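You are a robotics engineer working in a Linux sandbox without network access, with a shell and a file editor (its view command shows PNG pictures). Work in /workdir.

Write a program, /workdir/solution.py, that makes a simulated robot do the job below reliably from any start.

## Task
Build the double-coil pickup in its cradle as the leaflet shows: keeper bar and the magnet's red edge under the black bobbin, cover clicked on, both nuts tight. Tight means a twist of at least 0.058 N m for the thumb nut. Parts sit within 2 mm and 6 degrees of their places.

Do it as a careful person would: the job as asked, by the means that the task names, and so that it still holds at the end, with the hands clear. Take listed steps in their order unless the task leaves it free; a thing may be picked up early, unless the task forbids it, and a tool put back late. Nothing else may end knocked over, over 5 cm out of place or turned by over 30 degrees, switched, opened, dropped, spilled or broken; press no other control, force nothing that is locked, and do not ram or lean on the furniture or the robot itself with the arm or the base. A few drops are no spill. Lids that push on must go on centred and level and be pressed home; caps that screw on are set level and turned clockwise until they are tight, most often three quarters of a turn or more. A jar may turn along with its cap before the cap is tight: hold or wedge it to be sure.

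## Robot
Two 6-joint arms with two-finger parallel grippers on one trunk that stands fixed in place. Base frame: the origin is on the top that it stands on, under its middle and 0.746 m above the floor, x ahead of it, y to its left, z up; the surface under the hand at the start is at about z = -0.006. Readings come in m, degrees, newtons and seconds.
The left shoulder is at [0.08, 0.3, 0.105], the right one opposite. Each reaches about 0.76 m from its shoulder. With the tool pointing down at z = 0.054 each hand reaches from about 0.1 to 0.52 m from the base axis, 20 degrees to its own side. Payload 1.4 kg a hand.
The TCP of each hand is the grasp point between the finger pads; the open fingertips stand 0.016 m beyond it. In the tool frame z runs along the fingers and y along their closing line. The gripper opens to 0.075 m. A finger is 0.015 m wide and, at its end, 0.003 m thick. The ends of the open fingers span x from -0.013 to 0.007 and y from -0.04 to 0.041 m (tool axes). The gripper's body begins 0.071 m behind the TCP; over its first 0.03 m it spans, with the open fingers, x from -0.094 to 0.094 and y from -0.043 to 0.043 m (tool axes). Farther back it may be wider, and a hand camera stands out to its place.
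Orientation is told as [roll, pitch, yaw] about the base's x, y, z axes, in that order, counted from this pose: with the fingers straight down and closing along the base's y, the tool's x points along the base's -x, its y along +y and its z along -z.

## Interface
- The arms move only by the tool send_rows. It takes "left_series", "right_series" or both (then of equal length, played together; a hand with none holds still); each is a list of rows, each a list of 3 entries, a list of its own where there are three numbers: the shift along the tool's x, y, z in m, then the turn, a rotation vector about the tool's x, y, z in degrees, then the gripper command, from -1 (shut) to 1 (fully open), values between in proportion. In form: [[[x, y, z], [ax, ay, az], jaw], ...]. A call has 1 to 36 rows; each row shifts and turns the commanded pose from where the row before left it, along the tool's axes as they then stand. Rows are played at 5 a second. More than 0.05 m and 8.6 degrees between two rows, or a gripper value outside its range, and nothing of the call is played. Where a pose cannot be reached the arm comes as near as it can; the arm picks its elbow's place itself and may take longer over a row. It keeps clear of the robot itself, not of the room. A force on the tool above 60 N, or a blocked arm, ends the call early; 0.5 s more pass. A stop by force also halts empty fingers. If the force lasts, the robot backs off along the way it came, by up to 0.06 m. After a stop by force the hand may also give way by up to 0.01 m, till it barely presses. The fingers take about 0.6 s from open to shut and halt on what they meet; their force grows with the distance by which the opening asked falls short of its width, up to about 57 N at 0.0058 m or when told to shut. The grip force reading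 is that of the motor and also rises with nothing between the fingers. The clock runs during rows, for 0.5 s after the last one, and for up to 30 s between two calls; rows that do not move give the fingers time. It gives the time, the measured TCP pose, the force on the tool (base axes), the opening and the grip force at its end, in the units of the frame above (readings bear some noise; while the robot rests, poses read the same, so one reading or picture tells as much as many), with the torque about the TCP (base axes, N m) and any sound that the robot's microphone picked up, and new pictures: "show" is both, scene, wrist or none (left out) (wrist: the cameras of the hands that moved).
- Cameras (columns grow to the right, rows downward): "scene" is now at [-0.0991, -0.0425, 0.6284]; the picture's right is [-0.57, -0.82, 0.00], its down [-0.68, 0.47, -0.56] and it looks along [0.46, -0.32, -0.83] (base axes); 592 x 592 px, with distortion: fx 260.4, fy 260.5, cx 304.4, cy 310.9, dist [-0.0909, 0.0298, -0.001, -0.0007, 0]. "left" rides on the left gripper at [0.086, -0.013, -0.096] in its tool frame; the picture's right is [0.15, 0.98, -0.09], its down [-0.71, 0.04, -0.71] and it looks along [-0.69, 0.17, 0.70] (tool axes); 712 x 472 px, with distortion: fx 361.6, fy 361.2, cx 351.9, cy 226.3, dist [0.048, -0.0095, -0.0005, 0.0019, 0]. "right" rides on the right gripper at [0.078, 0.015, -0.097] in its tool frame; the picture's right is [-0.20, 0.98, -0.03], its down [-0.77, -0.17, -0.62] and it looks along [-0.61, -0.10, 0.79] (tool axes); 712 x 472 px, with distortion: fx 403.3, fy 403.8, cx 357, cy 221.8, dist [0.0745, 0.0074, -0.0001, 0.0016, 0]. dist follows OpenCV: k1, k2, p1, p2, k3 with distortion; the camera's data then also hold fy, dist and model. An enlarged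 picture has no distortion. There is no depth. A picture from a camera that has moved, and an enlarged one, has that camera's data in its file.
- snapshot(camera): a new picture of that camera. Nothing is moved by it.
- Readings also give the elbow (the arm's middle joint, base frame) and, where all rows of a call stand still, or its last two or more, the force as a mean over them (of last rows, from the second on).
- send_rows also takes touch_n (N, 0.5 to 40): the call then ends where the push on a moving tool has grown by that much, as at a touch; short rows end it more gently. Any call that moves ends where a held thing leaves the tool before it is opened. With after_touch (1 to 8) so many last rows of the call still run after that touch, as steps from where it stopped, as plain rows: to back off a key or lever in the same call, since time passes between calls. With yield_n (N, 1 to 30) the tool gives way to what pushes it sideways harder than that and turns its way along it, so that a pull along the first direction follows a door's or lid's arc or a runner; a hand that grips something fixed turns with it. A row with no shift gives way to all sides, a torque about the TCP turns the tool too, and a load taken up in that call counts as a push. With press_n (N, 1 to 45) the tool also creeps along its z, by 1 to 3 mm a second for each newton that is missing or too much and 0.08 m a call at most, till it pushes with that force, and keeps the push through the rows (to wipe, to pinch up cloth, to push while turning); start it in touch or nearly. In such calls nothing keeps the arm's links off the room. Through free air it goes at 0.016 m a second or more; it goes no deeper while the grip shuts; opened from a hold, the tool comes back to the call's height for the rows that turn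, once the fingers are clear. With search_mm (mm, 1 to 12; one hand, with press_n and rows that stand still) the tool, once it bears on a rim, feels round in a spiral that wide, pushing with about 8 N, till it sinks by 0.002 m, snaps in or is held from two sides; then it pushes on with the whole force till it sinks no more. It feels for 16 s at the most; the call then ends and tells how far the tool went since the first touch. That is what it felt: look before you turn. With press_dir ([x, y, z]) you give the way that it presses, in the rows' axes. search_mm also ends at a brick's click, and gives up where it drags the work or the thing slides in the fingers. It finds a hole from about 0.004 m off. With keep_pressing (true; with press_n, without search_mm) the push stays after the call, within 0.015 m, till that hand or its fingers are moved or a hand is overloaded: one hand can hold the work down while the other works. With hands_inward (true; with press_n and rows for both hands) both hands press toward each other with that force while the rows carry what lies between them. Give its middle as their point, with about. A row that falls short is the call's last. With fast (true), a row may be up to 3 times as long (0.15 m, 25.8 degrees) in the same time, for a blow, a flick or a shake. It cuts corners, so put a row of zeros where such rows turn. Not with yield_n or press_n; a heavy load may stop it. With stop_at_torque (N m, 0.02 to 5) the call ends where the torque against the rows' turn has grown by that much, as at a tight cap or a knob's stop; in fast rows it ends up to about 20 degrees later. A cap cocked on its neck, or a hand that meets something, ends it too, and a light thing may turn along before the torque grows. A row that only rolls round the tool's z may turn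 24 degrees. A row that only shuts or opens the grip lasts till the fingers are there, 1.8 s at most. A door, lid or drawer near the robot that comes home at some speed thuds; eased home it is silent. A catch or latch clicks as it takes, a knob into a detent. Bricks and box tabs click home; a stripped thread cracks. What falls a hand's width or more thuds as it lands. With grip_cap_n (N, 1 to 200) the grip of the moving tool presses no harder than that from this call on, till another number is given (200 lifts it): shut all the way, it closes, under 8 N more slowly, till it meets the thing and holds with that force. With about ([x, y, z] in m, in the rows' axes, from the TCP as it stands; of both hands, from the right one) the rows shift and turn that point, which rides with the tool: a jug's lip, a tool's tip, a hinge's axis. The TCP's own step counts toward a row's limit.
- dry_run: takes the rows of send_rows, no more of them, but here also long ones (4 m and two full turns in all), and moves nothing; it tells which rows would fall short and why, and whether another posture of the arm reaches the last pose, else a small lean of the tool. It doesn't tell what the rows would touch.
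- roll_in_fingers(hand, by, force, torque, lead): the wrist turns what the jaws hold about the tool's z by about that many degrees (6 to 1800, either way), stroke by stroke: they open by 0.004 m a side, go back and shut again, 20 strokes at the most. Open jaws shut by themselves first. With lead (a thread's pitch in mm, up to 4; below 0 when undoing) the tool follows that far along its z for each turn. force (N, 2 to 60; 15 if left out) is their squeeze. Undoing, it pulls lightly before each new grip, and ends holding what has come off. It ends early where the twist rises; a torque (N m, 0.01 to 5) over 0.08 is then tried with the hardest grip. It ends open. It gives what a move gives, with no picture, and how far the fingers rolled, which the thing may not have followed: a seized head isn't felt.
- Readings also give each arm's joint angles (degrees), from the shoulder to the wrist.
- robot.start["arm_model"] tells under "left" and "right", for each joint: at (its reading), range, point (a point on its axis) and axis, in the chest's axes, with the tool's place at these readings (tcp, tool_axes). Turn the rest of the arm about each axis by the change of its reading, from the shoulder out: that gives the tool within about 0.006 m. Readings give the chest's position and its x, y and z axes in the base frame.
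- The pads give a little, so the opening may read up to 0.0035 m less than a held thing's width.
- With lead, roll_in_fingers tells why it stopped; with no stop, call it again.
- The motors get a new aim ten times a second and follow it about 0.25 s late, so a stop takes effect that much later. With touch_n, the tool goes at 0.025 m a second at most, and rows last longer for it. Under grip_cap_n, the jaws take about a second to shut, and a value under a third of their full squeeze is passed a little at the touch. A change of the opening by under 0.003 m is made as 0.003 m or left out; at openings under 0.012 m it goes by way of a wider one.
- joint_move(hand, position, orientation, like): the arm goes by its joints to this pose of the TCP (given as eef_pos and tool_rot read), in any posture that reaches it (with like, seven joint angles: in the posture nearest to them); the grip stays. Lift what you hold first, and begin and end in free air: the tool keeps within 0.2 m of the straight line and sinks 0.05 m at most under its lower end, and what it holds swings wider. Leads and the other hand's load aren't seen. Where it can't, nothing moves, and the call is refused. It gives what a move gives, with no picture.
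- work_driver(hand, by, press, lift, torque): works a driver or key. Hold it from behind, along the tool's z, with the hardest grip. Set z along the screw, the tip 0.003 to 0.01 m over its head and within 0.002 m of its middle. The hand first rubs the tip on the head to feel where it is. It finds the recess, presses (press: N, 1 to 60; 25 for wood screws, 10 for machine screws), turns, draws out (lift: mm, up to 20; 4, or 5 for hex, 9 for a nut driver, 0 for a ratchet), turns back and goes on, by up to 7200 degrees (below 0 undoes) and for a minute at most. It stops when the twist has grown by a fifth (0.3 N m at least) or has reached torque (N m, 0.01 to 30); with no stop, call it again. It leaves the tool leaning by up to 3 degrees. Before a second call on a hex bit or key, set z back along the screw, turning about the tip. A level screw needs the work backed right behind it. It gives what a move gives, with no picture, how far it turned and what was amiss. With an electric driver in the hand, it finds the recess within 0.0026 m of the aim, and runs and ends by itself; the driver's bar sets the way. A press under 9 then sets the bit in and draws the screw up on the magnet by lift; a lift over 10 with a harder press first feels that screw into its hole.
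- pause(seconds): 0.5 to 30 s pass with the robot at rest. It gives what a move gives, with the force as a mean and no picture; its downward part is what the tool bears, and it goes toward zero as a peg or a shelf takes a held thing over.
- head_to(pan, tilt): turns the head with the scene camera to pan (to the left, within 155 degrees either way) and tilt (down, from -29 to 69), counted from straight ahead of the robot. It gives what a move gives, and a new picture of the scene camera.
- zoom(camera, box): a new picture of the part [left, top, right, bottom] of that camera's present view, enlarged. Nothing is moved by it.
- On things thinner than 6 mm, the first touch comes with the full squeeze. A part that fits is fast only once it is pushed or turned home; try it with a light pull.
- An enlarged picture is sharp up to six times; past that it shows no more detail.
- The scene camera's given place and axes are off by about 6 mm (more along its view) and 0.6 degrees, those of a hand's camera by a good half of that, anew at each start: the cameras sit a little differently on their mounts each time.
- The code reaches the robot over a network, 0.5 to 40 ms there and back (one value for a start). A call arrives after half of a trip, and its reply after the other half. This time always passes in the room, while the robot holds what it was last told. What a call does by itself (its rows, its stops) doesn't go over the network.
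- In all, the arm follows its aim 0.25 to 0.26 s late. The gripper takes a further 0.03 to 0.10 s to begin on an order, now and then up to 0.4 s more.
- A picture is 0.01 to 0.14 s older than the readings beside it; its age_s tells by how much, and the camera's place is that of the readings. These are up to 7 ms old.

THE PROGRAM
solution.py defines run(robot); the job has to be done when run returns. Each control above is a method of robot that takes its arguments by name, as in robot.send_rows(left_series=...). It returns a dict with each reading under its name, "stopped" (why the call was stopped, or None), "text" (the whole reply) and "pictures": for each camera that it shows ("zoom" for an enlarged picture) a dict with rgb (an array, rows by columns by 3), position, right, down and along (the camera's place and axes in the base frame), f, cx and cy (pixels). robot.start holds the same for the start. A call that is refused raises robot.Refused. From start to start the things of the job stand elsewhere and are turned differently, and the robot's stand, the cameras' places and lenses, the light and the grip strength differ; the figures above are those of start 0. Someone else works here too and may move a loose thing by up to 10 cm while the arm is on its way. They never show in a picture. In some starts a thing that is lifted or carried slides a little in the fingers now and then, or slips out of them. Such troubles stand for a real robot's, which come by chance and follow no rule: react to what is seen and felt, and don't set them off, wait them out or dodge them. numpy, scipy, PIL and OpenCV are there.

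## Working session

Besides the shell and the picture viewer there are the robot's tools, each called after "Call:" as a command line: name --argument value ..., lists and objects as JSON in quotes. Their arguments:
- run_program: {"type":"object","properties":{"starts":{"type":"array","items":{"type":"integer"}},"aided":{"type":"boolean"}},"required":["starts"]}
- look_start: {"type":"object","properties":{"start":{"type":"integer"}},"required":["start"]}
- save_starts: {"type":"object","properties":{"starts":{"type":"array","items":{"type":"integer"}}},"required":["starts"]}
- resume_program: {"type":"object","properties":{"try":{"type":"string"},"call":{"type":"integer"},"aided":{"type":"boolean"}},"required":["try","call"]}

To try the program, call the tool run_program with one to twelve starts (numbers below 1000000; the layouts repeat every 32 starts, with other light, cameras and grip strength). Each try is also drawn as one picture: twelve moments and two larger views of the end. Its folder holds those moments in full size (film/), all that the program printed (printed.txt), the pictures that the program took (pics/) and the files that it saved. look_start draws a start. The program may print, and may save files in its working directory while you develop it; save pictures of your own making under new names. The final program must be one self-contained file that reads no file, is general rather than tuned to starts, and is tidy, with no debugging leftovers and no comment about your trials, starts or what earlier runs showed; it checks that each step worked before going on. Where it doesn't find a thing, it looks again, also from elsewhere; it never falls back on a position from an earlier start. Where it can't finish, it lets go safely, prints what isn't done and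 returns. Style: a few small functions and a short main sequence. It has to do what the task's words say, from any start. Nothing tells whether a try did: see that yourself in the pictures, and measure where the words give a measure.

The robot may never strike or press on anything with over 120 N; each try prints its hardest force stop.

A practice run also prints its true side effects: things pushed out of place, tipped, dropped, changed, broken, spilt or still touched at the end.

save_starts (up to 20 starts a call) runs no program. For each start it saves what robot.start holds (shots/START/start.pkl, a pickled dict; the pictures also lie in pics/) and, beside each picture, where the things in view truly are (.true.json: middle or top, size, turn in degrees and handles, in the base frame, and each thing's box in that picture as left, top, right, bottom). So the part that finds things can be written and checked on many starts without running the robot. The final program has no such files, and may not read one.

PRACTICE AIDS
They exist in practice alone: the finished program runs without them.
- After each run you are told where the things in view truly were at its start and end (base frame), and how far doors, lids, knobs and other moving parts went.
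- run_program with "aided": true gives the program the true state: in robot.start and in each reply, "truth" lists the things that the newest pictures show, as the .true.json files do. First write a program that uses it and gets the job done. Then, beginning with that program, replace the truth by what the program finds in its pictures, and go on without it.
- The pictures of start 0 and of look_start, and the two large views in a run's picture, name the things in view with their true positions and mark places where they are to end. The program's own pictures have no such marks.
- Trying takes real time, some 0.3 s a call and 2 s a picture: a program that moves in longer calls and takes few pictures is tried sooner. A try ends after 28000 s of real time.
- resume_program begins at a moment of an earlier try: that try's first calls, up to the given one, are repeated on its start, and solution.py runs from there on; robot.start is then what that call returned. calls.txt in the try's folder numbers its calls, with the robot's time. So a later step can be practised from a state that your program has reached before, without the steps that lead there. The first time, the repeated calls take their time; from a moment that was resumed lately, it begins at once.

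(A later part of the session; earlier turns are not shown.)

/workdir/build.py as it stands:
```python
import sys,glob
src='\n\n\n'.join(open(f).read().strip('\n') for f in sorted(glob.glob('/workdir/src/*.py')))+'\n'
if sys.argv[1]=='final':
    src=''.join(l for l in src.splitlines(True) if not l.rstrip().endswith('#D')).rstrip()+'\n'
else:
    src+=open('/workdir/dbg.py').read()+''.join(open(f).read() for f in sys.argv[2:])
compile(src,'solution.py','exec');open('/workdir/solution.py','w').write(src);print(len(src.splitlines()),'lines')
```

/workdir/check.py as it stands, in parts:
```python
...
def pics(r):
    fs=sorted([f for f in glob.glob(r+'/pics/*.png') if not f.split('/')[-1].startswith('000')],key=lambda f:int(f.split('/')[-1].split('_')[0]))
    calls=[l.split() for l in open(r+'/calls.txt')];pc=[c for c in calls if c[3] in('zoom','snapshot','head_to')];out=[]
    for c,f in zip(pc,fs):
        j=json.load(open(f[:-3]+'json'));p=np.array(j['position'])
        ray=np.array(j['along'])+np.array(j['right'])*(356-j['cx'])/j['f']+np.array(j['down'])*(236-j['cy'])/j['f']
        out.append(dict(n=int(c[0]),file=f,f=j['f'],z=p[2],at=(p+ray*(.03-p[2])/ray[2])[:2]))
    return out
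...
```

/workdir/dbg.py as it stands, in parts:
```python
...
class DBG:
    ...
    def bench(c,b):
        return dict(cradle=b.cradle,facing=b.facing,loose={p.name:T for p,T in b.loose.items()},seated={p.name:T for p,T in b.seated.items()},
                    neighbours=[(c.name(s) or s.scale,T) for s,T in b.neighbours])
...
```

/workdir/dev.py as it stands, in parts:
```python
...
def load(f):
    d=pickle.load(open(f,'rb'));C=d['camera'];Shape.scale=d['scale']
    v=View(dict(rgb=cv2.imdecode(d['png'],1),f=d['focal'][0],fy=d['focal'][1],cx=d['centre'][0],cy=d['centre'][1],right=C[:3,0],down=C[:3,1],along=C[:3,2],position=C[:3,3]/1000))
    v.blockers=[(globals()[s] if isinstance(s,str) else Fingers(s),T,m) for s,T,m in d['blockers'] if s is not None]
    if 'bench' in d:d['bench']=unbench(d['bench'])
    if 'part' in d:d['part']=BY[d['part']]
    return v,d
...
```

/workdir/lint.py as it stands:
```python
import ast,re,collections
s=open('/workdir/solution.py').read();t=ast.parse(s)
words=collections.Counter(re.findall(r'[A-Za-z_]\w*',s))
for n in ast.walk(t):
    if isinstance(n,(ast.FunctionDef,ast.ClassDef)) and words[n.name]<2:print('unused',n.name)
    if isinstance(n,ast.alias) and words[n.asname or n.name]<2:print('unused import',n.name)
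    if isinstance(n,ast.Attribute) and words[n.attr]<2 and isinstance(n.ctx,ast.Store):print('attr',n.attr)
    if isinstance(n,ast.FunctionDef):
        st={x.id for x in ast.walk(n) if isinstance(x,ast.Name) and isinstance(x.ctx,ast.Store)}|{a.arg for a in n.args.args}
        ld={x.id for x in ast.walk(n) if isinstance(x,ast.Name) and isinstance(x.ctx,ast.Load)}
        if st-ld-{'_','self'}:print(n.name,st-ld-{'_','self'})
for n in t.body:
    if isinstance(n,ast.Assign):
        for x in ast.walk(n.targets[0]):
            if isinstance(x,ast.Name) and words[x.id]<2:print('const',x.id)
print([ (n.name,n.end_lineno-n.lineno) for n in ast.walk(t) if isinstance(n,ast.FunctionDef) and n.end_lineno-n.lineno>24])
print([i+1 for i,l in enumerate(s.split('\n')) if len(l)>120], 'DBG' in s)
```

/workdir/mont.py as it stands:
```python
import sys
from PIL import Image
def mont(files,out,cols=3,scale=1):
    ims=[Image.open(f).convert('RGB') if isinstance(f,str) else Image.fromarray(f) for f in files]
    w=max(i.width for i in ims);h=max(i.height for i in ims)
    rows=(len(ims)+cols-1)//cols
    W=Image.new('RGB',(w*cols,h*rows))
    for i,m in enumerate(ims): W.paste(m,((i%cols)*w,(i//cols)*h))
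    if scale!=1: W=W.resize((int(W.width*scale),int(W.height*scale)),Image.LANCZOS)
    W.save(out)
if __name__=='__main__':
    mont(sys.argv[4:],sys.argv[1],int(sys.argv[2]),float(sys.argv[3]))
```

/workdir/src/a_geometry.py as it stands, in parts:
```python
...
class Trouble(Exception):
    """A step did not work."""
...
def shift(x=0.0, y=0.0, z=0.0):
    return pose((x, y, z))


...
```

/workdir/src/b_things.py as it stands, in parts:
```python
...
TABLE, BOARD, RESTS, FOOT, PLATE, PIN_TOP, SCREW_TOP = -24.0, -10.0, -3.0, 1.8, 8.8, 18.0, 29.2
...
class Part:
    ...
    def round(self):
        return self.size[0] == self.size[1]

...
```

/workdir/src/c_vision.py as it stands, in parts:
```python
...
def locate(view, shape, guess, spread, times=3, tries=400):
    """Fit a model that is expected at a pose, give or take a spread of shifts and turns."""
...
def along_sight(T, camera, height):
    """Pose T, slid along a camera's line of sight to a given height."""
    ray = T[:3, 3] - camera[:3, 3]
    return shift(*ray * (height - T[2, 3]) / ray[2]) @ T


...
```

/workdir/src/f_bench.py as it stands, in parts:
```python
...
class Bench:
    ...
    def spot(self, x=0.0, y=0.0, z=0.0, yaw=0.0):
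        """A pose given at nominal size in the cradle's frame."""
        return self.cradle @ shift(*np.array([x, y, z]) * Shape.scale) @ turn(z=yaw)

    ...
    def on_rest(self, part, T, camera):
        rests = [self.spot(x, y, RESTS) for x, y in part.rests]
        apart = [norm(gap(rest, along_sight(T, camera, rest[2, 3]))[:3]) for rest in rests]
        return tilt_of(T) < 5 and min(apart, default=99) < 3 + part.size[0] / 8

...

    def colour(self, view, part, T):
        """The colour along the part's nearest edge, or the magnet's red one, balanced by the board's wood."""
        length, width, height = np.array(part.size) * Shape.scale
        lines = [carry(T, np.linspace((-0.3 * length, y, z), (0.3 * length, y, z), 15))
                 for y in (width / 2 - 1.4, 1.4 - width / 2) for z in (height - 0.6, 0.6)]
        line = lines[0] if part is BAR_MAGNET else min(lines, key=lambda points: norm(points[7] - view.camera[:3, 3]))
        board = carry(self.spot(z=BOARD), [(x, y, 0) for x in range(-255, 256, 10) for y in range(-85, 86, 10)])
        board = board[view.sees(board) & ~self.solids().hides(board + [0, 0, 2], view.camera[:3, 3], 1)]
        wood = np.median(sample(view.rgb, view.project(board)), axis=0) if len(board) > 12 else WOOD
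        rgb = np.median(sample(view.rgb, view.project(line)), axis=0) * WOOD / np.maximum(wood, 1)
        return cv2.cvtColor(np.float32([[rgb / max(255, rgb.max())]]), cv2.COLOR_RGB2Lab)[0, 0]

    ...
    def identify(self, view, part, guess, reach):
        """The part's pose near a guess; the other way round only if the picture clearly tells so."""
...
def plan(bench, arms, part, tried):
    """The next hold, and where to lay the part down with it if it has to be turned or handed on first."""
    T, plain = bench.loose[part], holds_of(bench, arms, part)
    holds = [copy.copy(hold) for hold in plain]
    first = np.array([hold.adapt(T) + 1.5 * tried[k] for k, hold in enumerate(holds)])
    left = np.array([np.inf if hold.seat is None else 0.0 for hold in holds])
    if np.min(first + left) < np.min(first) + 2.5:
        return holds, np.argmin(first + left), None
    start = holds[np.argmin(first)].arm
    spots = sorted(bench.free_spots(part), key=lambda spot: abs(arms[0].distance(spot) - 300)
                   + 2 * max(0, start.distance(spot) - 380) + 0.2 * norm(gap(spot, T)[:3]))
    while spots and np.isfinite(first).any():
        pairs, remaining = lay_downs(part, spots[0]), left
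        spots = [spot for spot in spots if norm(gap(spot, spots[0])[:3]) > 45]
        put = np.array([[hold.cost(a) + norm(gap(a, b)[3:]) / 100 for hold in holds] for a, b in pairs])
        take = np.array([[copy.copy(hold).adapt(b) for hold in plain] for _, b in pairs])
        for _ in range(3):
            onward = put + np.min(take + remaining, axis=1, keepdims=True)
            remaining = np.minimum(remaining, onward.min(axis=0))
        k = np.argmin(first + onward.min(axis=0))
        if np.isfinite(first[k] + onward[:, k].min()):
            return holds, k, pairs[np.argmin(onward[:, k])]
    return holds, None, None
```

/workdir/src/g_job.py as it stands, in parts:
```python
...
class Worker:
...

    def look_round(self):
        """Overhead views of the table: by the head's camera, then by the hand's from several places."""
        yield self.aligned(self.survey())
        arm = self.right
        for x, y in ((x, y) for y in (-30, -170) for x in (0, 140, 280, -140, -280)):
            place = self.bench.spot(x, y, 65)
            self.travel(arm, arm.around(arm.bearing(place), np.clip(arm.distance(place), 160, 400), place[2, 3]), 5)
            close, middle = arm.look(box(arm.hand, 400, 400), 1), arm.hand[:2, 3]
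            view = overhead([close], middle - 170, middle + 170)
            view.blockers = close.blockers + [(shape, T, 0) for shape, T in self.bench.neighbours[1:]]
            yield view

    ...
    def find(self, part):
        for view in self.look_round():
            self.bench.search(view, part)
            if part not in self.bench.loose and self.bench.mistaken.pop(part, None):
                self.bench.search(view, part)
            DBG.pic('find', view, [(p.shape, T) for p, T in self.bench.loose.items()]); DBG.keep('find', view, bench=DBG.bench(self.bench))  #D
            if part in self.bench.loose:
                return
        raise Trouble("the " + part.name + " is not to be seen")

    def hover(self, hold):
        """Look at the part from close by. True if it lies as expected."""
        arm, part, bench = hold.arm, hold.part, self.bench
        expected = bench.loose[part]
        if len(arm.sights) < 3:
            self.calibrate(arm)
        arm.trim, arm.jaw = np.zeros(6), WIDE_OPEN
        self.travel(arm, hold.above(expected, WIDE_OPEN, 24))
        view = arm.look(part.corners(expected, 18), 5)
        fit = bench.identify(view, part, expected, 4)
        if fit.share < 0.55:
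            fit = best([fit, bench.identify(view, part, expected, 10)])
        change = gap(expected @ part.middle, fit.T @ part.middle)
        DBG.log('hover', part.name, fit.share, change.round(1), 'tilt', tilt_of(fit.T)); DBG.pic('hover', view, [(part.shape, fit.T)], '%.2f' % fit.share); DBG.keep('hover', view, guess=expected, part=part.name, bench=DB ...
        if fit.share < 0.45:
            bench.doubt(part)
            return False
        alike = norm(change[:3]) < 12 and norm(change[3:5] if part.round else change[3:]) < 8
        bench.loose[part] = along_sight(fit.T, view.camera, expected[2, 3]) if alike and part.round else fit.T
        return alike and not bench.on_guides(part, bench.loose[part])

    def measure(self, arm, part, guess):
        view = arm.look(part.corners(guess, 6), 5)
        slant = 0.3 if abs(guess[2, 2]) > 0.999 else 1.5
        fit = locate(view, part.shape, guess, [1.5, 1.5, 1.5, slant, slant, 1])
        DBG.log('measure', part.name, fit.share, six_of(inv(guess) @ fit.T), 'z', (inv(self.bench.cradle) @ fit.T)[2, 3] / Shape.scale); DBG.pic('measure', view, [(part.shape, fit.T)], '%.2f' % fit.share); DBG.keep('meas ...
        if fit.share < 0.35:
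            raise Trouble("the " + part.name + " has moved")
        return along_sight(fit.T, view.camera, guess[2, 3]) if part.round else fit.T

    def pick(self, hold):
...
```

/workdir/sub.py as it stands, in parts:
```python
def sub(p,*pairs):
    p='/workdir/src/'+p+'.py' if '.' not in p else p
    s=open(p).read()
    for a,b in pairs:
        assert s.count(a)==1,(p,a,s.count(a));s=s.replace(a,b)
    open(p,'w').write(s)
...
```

```bash
cd /workdir && ./P <<'E'
from check import *
np.set_printoptions(suppress=True,linewidth=200,precision=2)
for r,a,b in (('runs/054_start225',270,445),('runs/055_start225',405,430)):
  for p in pics(r):
    if a<=p['n']<=b and p['z']<.4:
        j=json.load(open(p['file'][:-3]+'json'));print(p['n'],np.array(j['position'])*1000,np.array(j['along']),round(j['f']),round(j['cx']),round(j['cy']),j.get('age_s'))
E
```

```text
270 [ 165.8 -435.6  173. ] [ 0.29  0.64 -0.71] 686 432 413 0.029
273 [ 189.  -510.6  160. ] [-0.32 -0.63 -0.71] 1156 422 503 0.04
275 [ 188.7 -512.   144.7] [-0.32 -0.63 -0.71] 1958 425 565 0.018
288 [ 189.2 -510.6  138. ] [-0.32 -0.62 -0.71] 1971 433 466 0.014
296 [ 143.3 -274.1  179.7] [ 0.61 -0.3  -0.73] 954 662 459 0.037
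298 [ 144.1 -274.4  172.7] [ 0.61 -0.3  -0.73] 915 659 427 0.021
305 [ 143.6 -274.6  166.3] [ 0.62 -0.31 -0.73] 889 656 406 0.046
313 [ 137.3 -313.4  178.4] [ 0.62 -0.3  -0.73] 821 424 471 0.045
326 [ 146.4 -304.8  197.3] [ 0.53 -0.45 -0.72] 402 347 241 0.032
329 [ 147.2 -400.9  197.9] [ 0.12 -0.69 -0.72] 402 347 241 0.017
332 [ 140.9 -535.9  200.1] [-0.05 -0.7  -0.71] 402 347 241 0.025
335 [ 123.6 -235.7  197.9] [ 0.66  0.17 -0.73] 402 347 241 0.033
338 [ 163.6 -133.6  197.3] [ 0.55  0.42 -0.72] 402 347 241 0.018
341 [  54.8 -377.7  199.3] [-0.5 -0.5 -0.7] 402 347 241 0.037
344 [  17.7 -545.9  157. ] [ 0.67 -0.17 -0.72] 1156 422 506 0.029
346 [  21.4 -549.3  141.5] [ 0.67 -0.16 -0.73] 1971 458 543 0.017
356 [  22.8 -549.   135.5] [ 0.66 -0.17 -0.73] 1971 458 485 0.029
370 [  19.6 -597.5  158.9] [ 0.66  0.2  -0.72] 1089 365 501 0.043
372 [  17.7 -592.3  140.9] [ 0.67  0.19 -0.72] 1971 428 565 0.043
386 [ 134.6 -493.6  156.5] [-0.19 -0.68 -0.71] 1151 421 515 0.026
388 [ 131.4 -499.5  140.9] [-0.19 -0.68 -0.71] 1972 448 570 0.037
399 [ 129.6 -499.5  134.9] [-0.19 -0.67 -0.71] 1958 445 494 0.016
413 [  85.2 -496.4  157.4] [ 0.18 -0.68 -0.71] 1073 381 503 0.036
415 [  86.5 -495.4  142.2] [ 0.18 -0.67 -0.72] 1958 425 568 0.036
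429 [ 169.6 -526.3  155.7] [-0.5 -0.5 -0.7] 987 403 487 0.032
431 [ 166.3 -524.7  140.2] [-0.51 -0.5  -0.7 ] 1892 430 566 0.032
442 [ 165.1 -524.2  134.4] [-0.5  -0.49 -0.71] 1855 421 480 0.022
406 [  55.5 -377.   199.9] [-0.5 -0.5 -0.7] 402 347 241 0.044
409 [  73.8 -387.6  199. ] [-0.36 -0.61 -0.7 ] 402 347 241 0.043
412 [ 148.2 -501.7  160.9] [-0.32 -0.63 -0.7 ] 1156 422 506 0.021
414 [ 148.4 -501.9  145.2] [-0.32 -0.63 -0.71] 1971 438 540 0.031
427 [ 147.  -501.6  139.5] [-0.32 -0.63 -0.71] 1971 433 488 0.038
```

```bash
cd /workdir && ./M 221 212 240 | cut -c1-200; cat runs/0[3-5]*/log.txt | grep -E "\] hover (left|right) (sleeve|nut)" | sed 's/  */ /g; s/\[ /[/g' | awk '{gsub(/\[/,"",$7); print $5,$6,$7,$8,$9}' > tmp/hov.txt; ./P <<'E'
import numpy as np
for k in ('sleeve','nut'):
    a=np.array([[float(x) for x in l.split()[1:]] for l in open('tmp/hov.txt') if l.startswith(k)])
    print(k,len(a));print(np.percentile(a,[0,1,5,50,95,99,100],axis=0).round(2))
    print(a[np.abs(a[:,3])>2.5])
E
```

```text
213 [155.9 -208 27 -8.9 -8.5 90.4] lag [0.9 -0.3 1.2 -0.2 0.1 0.9] F [3.1 1.8 1.3] w 72.0 0.1
215 [156.3 -208 26.9 -9.2 -8.5 90.4] lag [1.3 -0.3 1.1 -0.4 -0.1 0.9] F [0.7 -1.6 -0.2] w 52.6 0.0
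216 [159.2 -206.4 23.9 -8.9 -9.2 89.3] lag [1.3 0.8 0.9 0.1 -0.2 0.2] F [-0.4 1.6 1.1] w 52.6 0.0
217 [159.2 -206.7 20.9 -8.8 -8.9 89.4] lag [0.7 1 0.9 0.2 -0.1 0.2] F [-0.9 -0.1 1.0] w 52.6 0.1
218 [159.3 -207.7 17.6 -9 -8.6 89.3] lag [0.1 0.3 0.7 0 0.1 -0.] F [-0.1 -0.2 0.8] w 52.6 0.0
219 [159.8 -206.8 15.1 -9.1 -9.1 89.3] lag [0.1 0.7 1.1 0.2 -0.2 -0.2] F [0.4 0.2 -0.1] w 52.6 0.2
220 [159.9 -207.3 11.9 -9.1 -8.6 89.7] lag [-0.1 0.4 1 -0.1 0.1 0.1] F [0.9 0.1 1.0] w 52.6 0.1
221 [161.8 -206 9.7 -9.3 -9.3 89.9] lag [1.6 1.6 1.6 0.2 -0.4 0.4] F [0.8 0.0 1.1] w 52.6 0.1
222 [162 -206.8 8.2 -9.5 -8.9 90.] lag [3 1.6 3.2 -0.2 -0.5 0.6] F [2.8 1.9 2.2] w 52.6 0.1
223 [161.6 -205.7 10.2 -8.9 -9.6 90.1] lag [3.8 2.8 0 0.5 -0.7 0.9] F [1.9 0.0 -0.7] w 52.6 0.1
224 [161.8 -206.9 9.9 -9.1 -9.2 89.7] lag [4.4 2.5 0.2 0.4 -0.7 0.8] F [1.3 0.9 0.5] w 52.6 0.1
225 [160.8 -207.1 9.5 -9.2 -8.8 89.8] lag [3.5 2.4 0.3 0.2 -0.6 0.9] F [0.3 -0.7 -1.0] w 52.6 0.1
226 [162.5 -208 7.7 -10 -8.8 90.] lag [5.7 1.6 5.1 -0.4 -1.2 1.3] F [2.8 1.8 4.0] w 52.6 0.1
227 [160.9 -206.5 10 -8.7 -9.1 89.7] lag [3.9 2.2 0.8 0.3 -0.8 1.1] F [1.9 1.8 0.5] w 52.6 0.0
228 [161.9 -207.7 7.8 -9.6 -8.5 89.9] lag [5.3 1.5 5.8 -0.4 -1 1.4] F [3.2 2.3 3.8] w 52.6 0.1
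229 [160.8 -206.6 9.7 -8.6 -8.9 89.6] lag [4.1 2 0.5 0.2 -0.6 1.2] F [-1.2 -0.9 -2.0] w 52.6 0.1
230 [162 -208.1 7.4 -9.6 -8.4 89.6] lag [5.4 0.8 5.1 -0.6 -0.8 1.3] F [2.4 1.9 4.2] w 52.6 0.0
231 [161.6 -205.8 9.9 -9 -9.3 89.9] lag [5.1 2.3 1 0.1 -1 1.6] F [1.1 -1.6 0.3] w 52.6 0.0
232 [161.8 -206.5 9.2 -9 -9 89.6] lag [5.2 2.5 0.7 0 -0.9 1.4] F [1.8 0.3 1.3] w 52.6 0.0
233 [162.1 -206.7 9.4 -9.1 -9 89.5] lag [5.4 2.6 1.2 0.1 -1 1.3] F [2.2 -0.7 0.5] w 52.6 0.1
234 [161.8 -206.6 9.1 -8.8 -8.9 89.4] lag [5.2 2.9 1.2 0.2 -0.8 1.2] F [1.9 0.8 1.1] w 52.6 0.1
235 [162.1 -206.6 9.1 -9 -9 89.4] lag [5.5 3.2 1.6 0.4 -0.9 1.1] F [3.6 0.5 2.2] w 52.6 0.1
236 [162.4 -206.2 9.2 -9.2 -9.3 89.6] lag [5.9 3.8 2.1 0.5 -1.2 1.2] F [2.7 1.2 1.3] w 52.6 0.0
237 [159.1 -206 26.1 -9.3 -9.4 89.8] lag [1.5 0.6 -1.7 -0.2 0 0.7] F [1.1 -2.0 -1.5] w 52.6 0.1
238 [-96.8 -538.1 131.1 -2.9 -1.5 -124.3] lag [62.2 94.4 -0.3 4.8 -2.9 0.2] F [0.7 4.1 -1.8] w 52.6 0.0
239 [-161.4 -630.6 132.7 -8.9 -4.8 -124.4] lag [0.2 0.6 0.9 -0.2 0.1 -0.] F [3.2 4.2 -3.4] w 52.6 0.1
sleeve 64
[[ 0.78 -3.3  -2.4  -0.9 ]
 [ 0.79 -3.3  -1.83 -0.65]
 [ 0.8  -2.88 -1.38 -0.38]
 [ 0.87 -0.1  -0.2   1.  ]
 [ 0.93  1.3   0.68  2.78]
 [ 0.95  1.74  0.8   3.04]
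 [ 0.96  1.8   0.8   3.1 ]]
[[ 0.84  1.2  -1.3   2.8 ]
 [ 0.83  1.5  -1.    3.1 ]
 [ 0.84  0.1  -0.8   3.  ]
 [ 0.84  1.8   0.6   2.7 ]
 [ 0.87  1.3   0.8   3.  ]]
nut 62
[[ 0.62 -3.   -2.4  -0.1 ]
 [ 0.66 -2.76 -2.4   0.02]
 [ 0.75 -1.89 -1.87  0.22]
 [ 0.82 -0.4  -0.45  1.5 ]
 [ 0.89  1.19  0.79  2.8 ]
 [ 0.9   1.34  1.27  2.84]
 [ 0.91  1.4   1.7   2.9 ]]
[[ 0.87 -0.2   0.3   2.9 ]
 [ 0.84  0.3  -0.6   2.8 ]
 [ 0.83  0.8  -0.4   2.8 ]
 [ 0.88 -3.   -0.3   2.8 ]
 [ 0.87 -2.6  -1.2   2.6 ]
 [ 0.81 -2.4  -0.7   2.6 ]
 [ 0.77  1.1   1.7   2.8 ]
 [ 0.83  1.    0.9   2.6 ]]
```

```bash
cd /workdir && cat src/d_arm.py
```

```text
# ---------------------------------------------------------------- the arms

JOINTS = [0, 1, 3, 4, 5, 6]
TOOL_DOWN = np.diag([-1.0, 1.0, -1.0])
HAND_IN_TOOL = pose((1, 0, 16), TOOL_DOWN)
WIDE_OPEN = 75.0
TOUCH = 2.8


class Arm:
    """One arm. `read` is the hand's pose by the motors, `aim` the commanded one, `hand` the true one."""

    def __init__(self, robot, side):
        self.robot, self.side, self.inward = robot, side, 1 if side == "right" else -1
        model, chest = robot.start["arm_model"][side], np.array(robot.start["chest position"])
        self.rest, self.limits, self.axes = (np.array(model[key])[JOINTS] for key in ("at", "range", "axis"))
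        self.axes /= norm(self.axes)[:, None]
        self.pivots = (np.array(model["point"])[JOINTS] + chest) * 1000
        axes = Rotation.from_matrix(np.transpose(model["tool_axes"])).as_matrix()
        self.home = pose((model["tcp"] + chest) * 1000, axes) @ HAND_IN_TOOL
        self.errors, self.trim, self.droop = np.zeros(21), np.zeros(6), np.zeros(6)
        self.jaw, self.drag, self.sights, self.way_back = WIDE_OPEN, 0.5, [], []
        self.heard_snap = self.astray = False
        self.note(robot.start)
        self.aim = self.read
        self.plain = robot.start["pictures"][side]
        self.camera = inv(self.read) @ View(self.plain).camera

    def note(self, reply):
        self.reply = reply
        axes = Rotation.from_euler("xyz", reply[self.side + "_tool_rot"], degrees=True).as_matrix() @ TOOL_DOWN
        self.read = pose(np.array(reply[self.side + "_eef_pos"]) * 1000, axes) @ HAND_IN_TOOL
        self.angles = np.array(reply[self.side + "_joint angles"])[JOINTS]
        self.opening = reply[self.side + "_gripper_width"] * 1000
        self.push = reply[self.side + "_contact_force"][2] - self.drag
        self.heard_snap |= any(sound in reply["text"] for sound in ("snap", "click"))

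    def chain(self, angles):
        """The hand's pose, and a point and the direction of each joint's axis."""
        T, pivots, axes = np.eye(4), [], []
        for pivot, axis, angle in zip(self.pivots, self.axes, angles - self.rest):
            pivots.append(carry(T, pivot))
            axes.append(T[:3, :3] @ axis)
            R = cv2.Rodrigues(axis * np.radians(angle))[0]
            T = T @ pose(pivot - R @ pivot, R)
        return T @ self.home, np.array(pivots), np.array(axes)

    def truly(self, read, angles, errors):
        """Where the hand is, given the joints' offsets and sag, the hand's seat and the stand's pose."""
        T, pivots, axes = self.chain(angles)
        weight = np.sum(np.cross((3 * pivots[5] + T[:3, 3]) / 4 - pivots, [0, 0, -1]) * axes, axis=1) / 300
        bent = self.chain(angles + errors[:6] + np.r_[0, errors[6:10], 0] * weight)[0]
        stand = shift(*self.pivots[0] + errors[18:21]) @ turn(*errors[16:18]) @ shift(*-self.pivots[0])
        return stand @ bent @ inv(T) @ read @ offset(errors[10:16])

    @property
    def hand(self):
        return moved(self.truly(self.read, self.angles, self.errors), self.trim)

    def bulk(self):
        hand, pivots, _ = self.chain(self.angles)
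        knots = [box(shift(*point), 80, 80, -40, 40) for point in (*pivots[1:], carry(hand, (-70, 0, 90)))]
        return Solid([hull(np.vstack(pair)) for pair in zip(knots, knots[1:])])

    def leeway(self, angles):
        """How far the hand and the forearm keep off the rest of the robot."""
        (hand, pivots, _), mirror = self.chain(angles), [1, self.inward, 1]
        spine = np.vstack([np.linspace(pivots[2], pivots[3], 6), pivots[4:]])
        return min(*TRUNK.clearance(carry(hand, Fingers.BULK) * mirror), *TRUNK.clearance(spine * mirror) - 45)

    def bearing(self, T):
        return np.degrees(np.arctan2(*(T[:2, 3] - self.pivots[0, :2])[::-1]))

    def distance(self, T):
        return norm(T[:2, 3] - self.pivots[0, :2])

    def around(self, bearing, distance, height):
        return shift(*self.pivots[0, :2]) @ turn(z=bearing) @ shift(distance, 0, height)

    def drawn_in(self, T, distance):
        """Pose T, no farther than a distance from the arm's upright axis."""
        return shift(*carry(turn(z=self.bearing(T)), [min(0, distance - self.distance(T)), 0, 0])) @ T

    def swung_clear(self, T):
        """Pose T, swung about the arm's upright axis till the hand has room to turn beside the mast."""
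        excess = max(0, self.inward * self.bearing(T) - 60)
        return self.around(-self.inward * excess, 0, 0) @ inv(self.around(0, 0, 0)) @ T

    def posture(self, T, margin=2.0):
        """Joint readings at which the hand is truly at T, or None if that is out of reach."""
        swing = self.bearing(T) - self.bearing(self.home)
        roll = wrap(yaw_of(T) - yaw_of(self.home) - swing)
        angles = np.array([self.rest[0] + swing * self.axes[0, 2], 10, 105, 65, 90,
                           self.rest[5] + roll * np.sign(self.axes[5, 2])])
        goal = T
        for step in range(14):
            at, pivots, axes = self.chain(angles)
            if step in (4, 6):
                goal = T @ inv(moved(self.truly(at, angles, self.errors), self.trim)) @ at
            miss = gap(at, goal)
            if step > 6 and norm(miss) < 0.05:
                angles[5] = wrap(angles[5])
                inside = np.all((angles > self.limits[:, 0] + margin) & (angles < self.limits[:, 1] - margin))
                return angles if inside and angles[2] > 22 and self.leeway(angles) > margin / 2 - 2 else None
            J = np.r_[np.radians(np.cross(axes, at[:3, 3] - pivots)).T, axes.T]
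            change = np.linalg.solve(J.T @ J + 1e-4 * np.eye(6), J.T @ miss)
            angles = angles + change * min(1, 25 / np.abs(change).max(initial=1e-9))
        return None

    def room(self, T, solids):
        """How far the hand at T keeps off the solids and the robot; far below zero if it cannot get there."""
        room = solids.clearance(carry(T, Fingers.BULK)).min()
        angles = self.posture(T, 6) if room > -5 and 100 < self.distance(T) < 600 else None
        return -np.inf if angles is None else min(room, self.leeway(angles))

    def within_reach(self, T):
        """Pose T, with the fingers leaning outward or inward as far as the arm needs."""
        a = np.radians(self.bearing(T))
        for lean in sorted(range(60, -41, -4), key=abs):
            leaning = moved(T, np.array([0, 0, 0, np.sin(a), -np.cos(a), 0]) * lean)
            if self.posture(leaning) is not None:
                return leaning
        raise Trouble("a place is out of reach")

    def rows_to(self, aims, stride, swing):
        """Rows through the aims, rounded as the robot takes them, and the aim at which they end."""
        rows, at = [], self.aim @ inv(HAND_IN_TOOL)
        for aim in aims:
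            start, way = at, gap(at, aim @ inv(HAND_IN_TOOL))
            count = int(max(norm(way[:3]) / stride, norm(way[3:]) / swing)) + 1
            for k in range(1, count + 1):
                step = six_of(inv(at) @ moved(start, way * k / count))
                step = np.r_[step[:3].round(1), step[3:].round(2)]
                rows.append([(step[:3] / 1000).tolist(), step[3:].tolist(), 2 * self.jaw / WIDE_OPEN - 1])
                at = at @ offset(step)
        return rows, at @ HAND_IN_TOOL

    def play(self, aims, stride=25.0, **options):
        """Send rows through the aims. Where the arm falls short, note a pose that it has passed."""
        passed, self.way_back = [self.aim, *aims], []
        rows, self.aim = self.rows_to(aims, stride, 25.0 if options.get("fast") else 8.4)
        for first in range(0, len(rows), 36):
            self.note(self.robot.send_rows(**{self.side + "_series": rows[first:first + 36]}, **options))
            DBG.move(self, self.aim)  #D
            if self.reply["stopped"] or "out of reach" in self.reply["text"]:
                self.aim, self.astray = self.read, not self.reply["stopped"]
                if self.astray:
                    reached = np.argmin([norm(gap(self.read, T)) + k for k, T in enumerate(passed)])
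                    self.way_back = [passed[max(0, reached - 2)]]
                raise Trouble(self.reply["stopped"] or "the arm fell short")

    def renew_aim(self):
        """Command the pose that is read: after falling short, the aim is known only roughly."""
        place, angles, joints = (self.reply[self.side + key] for key in ("_eef_pos", "_tool_rot", "_joint angles"))
        self.aim, self.droop, self.astray = self.read, np.zeros(6), False
        self.note(self.robot.joint_move(hand=self.side, position=place, orientation=angles, like=joints))

    def way_to(self, targets, pace=8.0):
        """Postures and commanded poses through the targets: by the joints, but level between their heights."""
        way, angles, height = [], self.angles + self.droop, self.aim[2, 3]
        for target in targets:
            goal = self.posture(target, margin=0.5)
            if goal is None:
                raise Trouble("a place is out of reach")
            goal = np.clip(goal + self.droop, *(self.limits + [0.5, -0.5]).T)
            end, count = self.chain(goal)[0], int(np.abs(goal - angles).max() / pace) + 1
            for part in np.arange(1, count + 1) / count:
                between = angles + part * (goal - angles)
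                aim = self.chain(between)[0]
                aim[2, 3] = height + part * (end[2, 3] - height)
                way.append((between, aim))
            angles, height = goal, end[2, 3]
        return way

    def room_along(self, targets, solids):
        """The least room that the hand has on its way through the targets."""
        way = self.way_to(targets)
        bulk = np.vstack([carry(self.truly(aim, angles, self.errors), Fingers.BULK) for angles, aim in way])
        return min(solids.clearance(bulk).min(), *(self.leeway(angles) + 10 for angles, _ in way))

    def follow(self, targets, stride=40.0, wobble=False, **options):
        angles, aims = zip(*self.way_to(targets, 24.0 if options.get("fast") else 8.0))
        self.play([*aims, *(self.wobbling(aims[-1]) if wobble else aims[-1:])], stride, **options)
        return angles[-1]

    def go(self, *targets, **options):
        """Move through free air, and learn from it how far the joints hang behind their commands."""
        self.droop += 0.5 * (np.clip(self.follow(targets, **options) - self.angles, -2.5, 2.5) - self.droop)

    def run_in(self, target):
        """Come down slowly through free air, and note what the force reads as without a touch."""
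        self.go(self.within_reach(target), stride=7, wobble=True)
        self.drag += 0.5 * (np.clip(self.push + self.drag, 0, 8) - self.drag)

    def wobbling(self, aim):
        """A fading wobble about the fingertips: it leaves each joint in the middle of its friction."""
        axis = carry(turn(z=self.bearing(aim)), (1, 1, 0))
        return [moved(aim, np.r_[0, 0, 0, angle * axis]) for angle in (0.6, -0.5, 0.35, -0.18, 0)]

    def nudge(self, six):
        self.play(self.wobbling(moved(self.aim, np.array(six, float))), 4.5)

    def steer(self, target, rise):
        """One small step up or down, correcting the hand's place and turn but never straining sideways."""
        strain = gap(self.chain(self.angles + self.droop)[0], self.aim)
        most = np.maximum(np.abs(strain), 3.5)
        step = np.clip(strain + gap(self.hand, target) * [0.7, 0.7, 0, 0.5, 0.5, 0.5], -most, most) - strain
        self.nudge(np.r_[step[:2], rise, step[3:]])

    def held_up(self, push=TOUCH):
        """Whether the hand stands on something with that force, by the motors or by how far it lags."""
        return self.push > push or gap(self.aim, self.read)[2] > push * (1 + push / 25)

    def settle(self, target, within=0.6, height=0.5):
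        """Creep on against the joints' friction until the hand is at the target or stands right over it."""
        for k in range(14):
            miss = gap(self.hand, target)
            aside, rise = norm(miss[:2]) > within, miss[2]
            if self.held_up() and rise < 0:
                rise = (gap(self.aim, self.read)[2] + 3) * aside
            elif aside and k:
                rise = max(rise, -0.5)
            if not aside and abs(rise) < height and norm(miss[3:]) < within:
                break
            self.steer(target, 0.8 * rise)
        DBG.log('settle', k, miss[:3])  #D

    def sink(self, target, push=TOUCH, step=1.2):
        """Go down to the target in small steps. False if something holds the hand up before."""
        for _ in range(60):
            left = self.hand[2, 3] - target[2, 3]
            if left < 0.3 or self.held_up(push):
                break
            self.steer(target, -min(step, left + 0.2))
        return left < 0.3

    def open_to(self, width):
        self.jaw = min(width, WIDE_OPEN)
        self.play([self.aim] * 2)

    def grip(self, force):
        self.jaw = 0.0
        self.play([self.aim] * 3, grip_cap_n=force)

    def look(self, points, most=3.5):
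        """A picture by the hand's camera, enlarged onto the given points."""
        camera = self.hand @ self.camera
        view = View(self.robot.zoom(camera=self.side, box=frame(self.plain, camera, points, most))["pictures"]["zoom"])
        view.camera = camera
        view.blockers = [(Fingers(self.opening), self.hand, 0.8)]
        return view

    def learn_fingers(self):
        """Find the camera's place on the hand from how it sees the open fingers."""
        view = self.look(box(self.hand, 24, 105, -3, 25))
        view.blockers, fingers = [], Fingers(self.opening)
        fit = locate(view, fingers, self.hand, [5, 5, 5, 0.1, 0.1, 0.1], 4, 800)
        DBG.log('fingers', fit.share, six_of(inv(self.hand) @ fit.T)); DBG.pic('fingers', view, [(fingers, fit.T)])  #D
        if fit.share > 0.4:
            self.camera = inv(fit.T) @ view.camera

    def learn_errors(self, cradle, touching=False):
        """Look at the cradle, and fit the arm's errors and the things' scale to all such looks so far."""
        view, fits = self.look(box(cradle, *np.array([145, 85]) + 50 / (1 + len(self.sights)) ** 2, -10, 20)), []
        for width in np.array([1, 1.5, 2, 3, 3, 3]) * (1 if len(self.sights) < 3 else 0.5):
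            rough = locate(view, CRADLE, cradle, width * np.array([7, 7, 5, 1.5, 1.5, 2]), 1, 1000)
            fits.append(refine(view, CRADLE, rough.T, [10] * 6))
            if fits[-1].share > 0.6:
                break
        fit = best(fits)
        DBG.pic('sight', view, [(CRADLE, fit.T)], '%.2f' % fit.share); DBG.keep('sight', view, guess=cradle); DBG.log('sight', np.array([f.share for f in fits]), fit.count, six_of(inv(cradle) @ fit.T).round(1))  #D
        if fit.share < 0.4 or fit.count < 200:
            return
        if touching:
            fit = locate(view, BASE, fit.T, [0.5, 0.5, 0.1, 0.05, 0.05, 0.5])
        seen = inv(view.camera) @ fit.T
        self.sights.append((self.read, self.angles, pose(seen[:3, 3] / Shape.scale, seen[:3, :3]), touching))
        doubts = np.r_[3, 2, 2, 2, 2, 3, 0.5, 0.5, 2, 1.5, 1, 1, 1, 0.25, 0.25, 0.25, 1, 1, 20, 20, 20]

        def misfit(x):
            rows = [x[:21] / doubts, [(x[21] - Shape.scale) / (0.03 if self.side == "right" else 0.0001)]]
            for read, angles, seen, touch in self.sights:
                in_hand = self.camera @ pose(seen[:3, 3] * x[21], seen[:3, :3])
                rows.append(gap(cradle, self.truly(read, angles, x) @ in_hand) / [0.5, 0.5, 0.3, 0.15, 0.15, 0.2])
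                rows.append([touch * (inv(in_hand)[2, 3] - PLATE * x[21]) / 0.1])
            return np.concatenate(rows)

        x = least_squares(misfit, np.r_[self.errors, Shape.scale], x_scale="jac", max_nfev=12).x
        self.errors, Shape.scale = x[:21], x[21]
        DBG.log('  cost', np.sum(misfit(x) ** 2) / 2, 'scale %.4f' % x[21], x[:21].round(1) if touching else '')  #D
```

```bash
cd /workdir && grep -n "Part(" -A1 src/b_things.py | head -50; grep -n "RESTS" src/b_things.py | head; ls runs/055_start225/dbg | grep -E "^0?4[01][0-9]"; sed -n 60,90p dev.py; cat sub.py
```

```text
80:KEEPER = Part("keeper bar", BAR, (62, 5.5, 3.2), lambda L, a, b: L > 35 and a < 20, (0, PIN_Y),
81-              hold=-1.2, entry=PIN_TOP, seat=PLATE, floor=PLATE + 0.6, faces=(0, 90), pushers=0, rests=BAR_RESTS)
--
83:BAR_MAGNET = Part("magnet", MAGNET, (60, 12, 3.2), lambda L, a, b: a > 20, (0, 0),
84-                  hold=-0.3, entry=12, seat=PLATE, floor=11.8, twin=(0, 0, 180), pushers=0, rests=BAR_RESTS)
85:BLACK_BOBBIN = Part("black bobbin", BOBBIN, (67.25, 17.65, 11.25), lambda L, a, b: L < 46, (0, PIN_Y),
86-                    hold=3, entry=PIN_TOP, seat=12, floor=12.5, faces=(0, 90, 180), twin=(0, 180, 0), pushers=0)
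--
89:PICKUP_COVER = Part("cover", COVER, (70.7, 40, 16.1), lambda L, a, b: a < 15, (0, 0),
90-                    hold=6, entry=23.4, seat=PLATE, floor=PLATE, pushers=32)
91:LEFT_SLEEVE = Part("left sleeve", SLEEVE, (8, 8, 15), lambda L, a, b: a > 20, (-SCREW_X, 0),
92-                   hold=7, entry=SCREW_TOP, seat=FOOT, floor=27, faces=(0, 90), rests=STANDS)
--
94:MOUNTING_RING = Part("mounting ring", RING, (100, 50, 5), lambda L, a, b: L < 52, (0, 0),
95-                     hold=-1.5, entry=SCREW_TOP, seat=16.8, floor=PLATE, pushers=44, rests=(RING_REST,))
96:LEFT_NUT = Part("left nut", NUT, (12, 12, 10), lambda L, a, b: b > 25 and a < 18, (-SCREW_X, 0),
97-                hold=4.5, entry=SCREW_TOP, seat=21.8, floor=26, faces=(0, 90, 180), twin=(0, 180, 0), rests=STANDS)
4:TABLE, BOARD, RESTS, FOOT, PLATE, PIN_TOP, SCREW_TOP = -24.0, -10.0, -3.0, 1.8, 8.8, 18.0, 29.2
8:BAR_RESTS, RING_REST = ((-130, -60), (-130, -5), (-130, 52)), (142, -42)
19:                   + [Prism(6, 26, 0.3, BOARD, RESTS, x + a * 18, y, rims=()) for x, y in BAR_RESTS for a in BOTH]
20:                   + [Prism(6.5, 56, 0.3, BOARD, RESTS, RING_REST[0] + a * 41, RING_REST[1], rims=()) for a in BOTH]
21:                   + [rod(10, BOARD, RESTS, x, y, rims=()) for x, y in STANDS], 4)
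81:              hold=-1.2, entry=PIN_TOP, seat=PLATE, floor=PLATE + 0.6, faces=(0, 90), pushers=0, rests=BAR_RESTS)
84:                  hold=-0.3, entry=12, seat=PLATE, floor=11.8, twin=(0, 0, 180), pushers=0, rests=BAR_RESTS)
0400_find.jpg
0400_find.pkl
0403_find.jpg
0403_find.pkl
0406_find.jpg
0406_find.pkl
0409_find.jpg
0409_find.pkl
0412_hover.jpg
0412_hover.pkl
0414_measure.jpg
0414_measure.pkl
    r=[r for r in sorted(glob.glob(f'/workdir/runs/*_start{s}')) if glob.glob(r+f'/dbg/*_{tag}.pkl')][0]
    vs=[load(f) for f in sorted(glob.glob(r+f'/dbg/*_{tag}.pkl'))]
    truth={}
    for f in sorted(glob.glob(r+'/dbg/*_[AB].pkl')):
        for n,ts in pickle.load(open(f,'rb'))['truth'].items():
            for t in ts:
                if all(norm(np.subtract(t['centre'],u['centre']))>.005 for u in truth.setdefault(n,[])):truth[n].append(t)
    return overhead([v for v,d in vs],(-40,-730),(570,290)),truth
STARTS=[32,33,34,35,37,43,44,45,46,48,49,50,56,62]
def prepared(s):
    v,T=scene(s);C,Shape.scale=pickle.load(open('/workdir/tmp/cradles.pkl','rb'))[s];G,nb,k,lf=pickle.load(open('/workdir/tmp/room.pkl','rb'))[s]
    class R:start=pickle.load(open('/workdir/shots/0/start.pkl','rb'))
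    a=Arm(R,'right');a.angles=pickle.load(open(sorted(glob.glob(f'/workdir/runs/*_start{s}/dbg/*_A.pkl'))[0],'rb'))['angles']
    v.blockers=[(LEAFLET,lf,0),(LEAFLET,G@shift(-817,150),0),(ROBOT_FEET,np.eye(4),0),(a.bulk(),np.eye(4),0)]
    return v,T,C
NAMES={'keeper bar':'steel keeper bar','magnet':'bar magnet','cover':'pickup cover','left sleeve':'height sleeve','right sleeve':'height sleeve','left nut':'thumb nut','right nut':'thumb nut'}
class R0:start=pickle.load(open('/workdir/shots/0/start.pkl','rb'))
def benched(s):
    v,T,C=prepared(s);old=Shape.scale;Shape.scale=T['humbucker work board'][0]['size'][0]/.56 if 'humbucker work board' in T else T['mounting ring'][0]['size'][0]*10;arm=v.blockers[-1];v.blockers=[]
    C0=shift(*C[:3,3])@turn(z=yaw_of(C));b=Bench(C0,180);eye=v.camera[:3,3]
    g=shift(*(C[:3,3]-eye)*(Shape.scale/old-1))@C
    fit=locate(v,WORK_BOARD,g,[2,2,2,.3,.3,.5]);v.move(C0@inv(fit.T));b.find_neighbours(v)
    v.blockers=[(x,P,-4) for x,P in b.neighbours if x in (LEAFLET,ROBOT_FEET)]
    return v,T,b
BY={p.name:p for p in PARTS}
def unbench(d):
    b=Bench(d['cradle'],d['facing']);b.loose={BY[n]:T for n,T in d['loose'].items()};b.seated={BY[n]:T for n,T in d['seated'].items()}
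    b.neighbours=[(globals()[s] if isinstance(s,str) else NEXT_BOARD.resized(s),T) for s,T in d['neighbours']];return b
def rundir(s):return sorted(glob.glob(f'/workdir/runs/*_start{s}'))[-1]
BIN=BIN_AND_SHIRTS
def sub(p,*pairs):
    p='/workdir/src/'+p+'.py' if '.' not in p else p
    s=open(p).read()
    for a,b in pairs:
        assert s.count(a)==1,(p,a,s.count(a));s=s.replace(a,b)
    open(p,'w').write(s)
def swap(p,start,end,new):
    p='/workdir/src/'+p+'.py' if '.' not in p else p
    s=open(p).read();assert s.count(start)==1,(start,s.count(start));a=s.index(start);b=s.index(end,a+1) if end else len(s)
    open(p,'w').write(s[:a]+new+s[b:])
```

```bash
cd /workdir && ./P <<'E'
from dev import *
vh,dh=load('runs/055_start225/dbg/0412_hover.pkl');vm,dm=load('runs/055_start225/dbg/0414_measure.pkl')
b,part=dh['bench'],dh['part'];g=dh['guess']
for dz in (4,2,0,-2,-3,-4,-5,-6,-7):
    exp=shift(2,3,dz)@g
    fit=b.identify(vh,part,exp,4);T=along_sight(fit.T,vh.camera,exp[2,3])
    f=[locate(vm,part.shape,T,[1.5,1.5,1.5,.3,.3,1]) for _ in range(3)]
    print(dz,'hover',round(fit.share,2),round(fit.T[2,3]-g[2,3],1),b.on_rest(part,fit.T,vh.camera),'measure',[(round(x.share,2),round(x.T[2,3]-g[2,3],1)) for x in f])
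E
```

```text
4 hover 0.97 1.9 True measure [(np.float64(0.89), np.float64(1.8)), (np.float64(0.89), np.float64(1.8)), (np.float64(0.89), np.float64(1.8))]
2 hover 0.96 1.5 True measure [(np.float64(0.9), np.float64(1.5)), (np.float64(0.9), np.float64(1.5)), (np.float64(0.9), np.float64(1.5))]
0 hover 0.96 1.2 True measure [(np.float64(0.9), np.float64(1.2)), (np.float64(0.9), np.float64(1.2)), (np.float64(0.9), np.float64(1.2))]
-2 hover 0.96 0.9 True measure [(np.float64(0.83), np.float64(0.7)), (np.float64(0.83), np.float64(0.7)), (np.float64(0.83), np.float64(0.7))]
-3 hover 0.96 0.7 True measure [(np.float64(0.81), np.float64(0.5)), (np.float64(0.8), np.float64(0.5)), (np.float64(0.81), np.float64(0.5))]
-4 hover 0.96 0.5 True measure [(np.float64(0.77), np.float64(-0.0)), (np.float64(0.77), np.float64(-0.0)), (np.float64(0.78), np.float64(-0.0))]
-5 hover 0.93 0.3 True measure [(np.float64(0.7), np.float64(-1.2)), (np.float64(0.71), np.float64(-1.2)), (np.float64(0.71), np.float64(-1.2))]
-6 hover 0.91 0.1 True measure [(np.float64(0.35), np.float64(-5.0)), (np.float64(0.35), np.float64(-5.0)), (np.float64(0.35), np.float64(-5.0))]
-7 hover 0.9 -0.1 True measure [(np.float64(0.41), np.float64(-5.7)), (np.float64(0.4), np.float64(-5.7)), (np.float64(0.41), np.float64(-6.0))]
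```

```bash
cd /workdir && ./P <<'E'
from sub import *
sub('g_job',
('''        bench.loose[part] = along_sight(fit.T, view.camera, expected[2, 3]) if alike and part.round else fit.T
''','''        bench.loose[part] = bench.steadied(part, fit.T, view.camera) if alike and part.round else fit.T
'''),
('''        if fit.share < 0.35:
            raise Trouble("the " + part.name + " has moved")
''','''        if fit.share < 0.35:
            del self.bench.loose[part]
            raise Trouble("the " + part.name + " does not lie as expected")
'''),
('''    def look_round(self):
        """Overhead views of the table: by the head's camera, then by the hand's from several places."""
''','''    def look_round(self, part):
        """Overhead views of the table: by the head's camera, then by the hand's from several places."""
'''),
('''        for x, y in ((x, y) for y in (-30, -170) for x in (0, 140, 280, -140, -280)):
''','''        for x, y in [*part.rests, *((x, y) for y in (-30, -170) for x in (0, 140, 280, -140, -280))]:
'''),
('for view in self.look_round():','for view in self.look_round(part):'))
sub('f_bench',
('''    def colour(self, view, part, T):''','''    def steadied(self, part, T, camera):
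        """A small part's pose from close by, at the height of its rest or near the one known so far."""
        height = np.clip(self.loose[part][2, 3], T[2, 3] - 3, T[2, 3] + 1)
        return along_sight(T, camera, self.spot(z=RESTS)[2, 3] if self.on_rest(part, T, camera) else height)

    def colour(self, view, part, T):'''),
('1.5 * tried[k] for','1.5 * tried[k] * max(1, tried[k]) for'))
E
grep -n "STANDS" src/b_things.py | head -2; grep -n "def tilt_of" -A3 src/a_geometry.py; python3 build.py final; python3 lint.py
```

```text
9:STANDS = tuple((240, y) for y in (-66, -22, 22, 66))
21:                   + [rod(10, BOARD, RESTS, x, y, rims=()) for x, y in STANDS], 4)
81:def tilt_of(T):
82-    return np.degrees(np.arccos(np.clip(T[2, 2], -1, 1)))
83-
84-
1653 lines
[('scan', 25), ('learn_errors', 26), ('get_ready', 26), ('pick', 29), ('insert', 26)]
[] False
```

```bash
cd /workdir && cat t12.py; cat e_fault.py | head -50
```

```text
from dev import *
# routes between random reachable poses: least leeway and clearance on the way
v,d=load(sorted(glob.glob(rundir(150)+'/dbg/*_hover.pkl'))[0]);b=d['bench']
class R(R0):Refused=KeyError
w=Builder(R);w.bench=b;rng=np.random.default_rng(1)
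for arm in w.arms:
    poses=[]
    while len(poses)<150:
        T=shift(rng.uniform(70,260),rng.uniform(-220,200),rng.uniform(15,40))@turn(z=rng.uniform(-180,180))@turn(y=rng.choice([0,0,18,-18,36,-36]))
        if arm.room(T,b.solids())>-5 and arm.posture(T@shift(z=22),3) is not None and arm.leeway(arm.posture(T))<40:poses.append(T)
    far=[b.spot(z=40,yaw=y) for y in(b.facing,90)]+[arm.around(0,230,130)]
    far=[T for T in far if arm.posture(T) is not None]
    res=[];t=time.time()
    for k,A in enumerate(poses):
        for a,c in((A,poses[k-1]),(A,far[k%len(far)]),(far[k%len(far)],A),(A,arm.around(arm.bearing(A),230,130))):
            arm.angles=arm.posture(a);arm.aim=arm.read=arm.chain(arm.angles)[0];w.busy=arm
            try:
                if c[2,3]==130 and a is A and c is not far[-1]:
                    got=[];arm.go=lambda *s:got.extend(s);w.park(arm);stops=got
                else:stops=w.route(arm,c@shift(z=20))
                way=arm.way_to(stops)
                res.append((min(arm.leeway(q) for q,_ in way),min(b.solids().clearance(carry(T,Fingers.BULK)).min() for _,T in way),max(tilt_of(T) for T in stops[1:-1]),len(way)))
                if res[-1][1]<-8 and a is A and c is not poses[k-1] and c[2,3]!=130:print(six_of(a).round(),tilt_of(a),arm.angles.round());print([(six_of(T).round()) for T in stops]);print([[round(s.clearance(carry(inv(P)@T,Fingers.BULK)).min()) for _,T in way][:8] for s,P in b.neighbours])
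            except Trouble:res.append((-99,0,0,0))
    r=np.array(res)
    for j,n in enumerate(('near-near','near-far','far-near','park')):
        x=r[j::4];print(arm.side,n,'trouble',(x[:,0]==-99).sum(),'lee',np.sort(x[x[:,0]>-99,0])[:9].round(),'clear',np.sort(x[:,1])[:3].round(),'lean',np.sort(x[:,2])[-4:].round(),'rows',x[:,3].mean().round())
    print('%.2f s'%((time.time()-t)/len(r)))

DBG.limit=3000
def _once(cls,name,keys):
    f=getattr(cls,name);keys=set(keys)
    def g(self,*a):
        k=a[0].name if a else None
        r=f(self,*a)
        if k in keys and k in('maple spacer','cream bobbin','left sleeve','left nut'):self.bench.loose.pop(a[0],None)
        if k in keys:keys.discard(k);raise Trouble('INJECTED %s %s'%(name,k))
        return r
    g.__name__=name;setattr(cls,name,g)
_once(Builder,'feel_scale',[None])
_once(Builder,'inspect',['maple spacer','magnet','cream bobbin','cover','left sleeve','mounting ring','left nut'])
_lr=Worker.look_round
def _look(self):
    for k,v in enumerate(_lr(self)):
        if k or not self.skip:yield v
Worker.look_round=_look;Worker.skip=False
_fit=Builder.fit;_lost={'black bobbin','right sleeve','right nut'}
def fit(self,part):
    if part.name in _lost:
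        _lost.discard(part.name);T=self.bench.loose.pop(part,None);DBG.log('FORGOT',part.name,None if T is None else six_of(inv(self.bench.cradle)@T).round())
        self.skip=True
        try:self.find(part)
        finally:self.skip=False
    return _fit(self,part)
Builder.fit=fit
```

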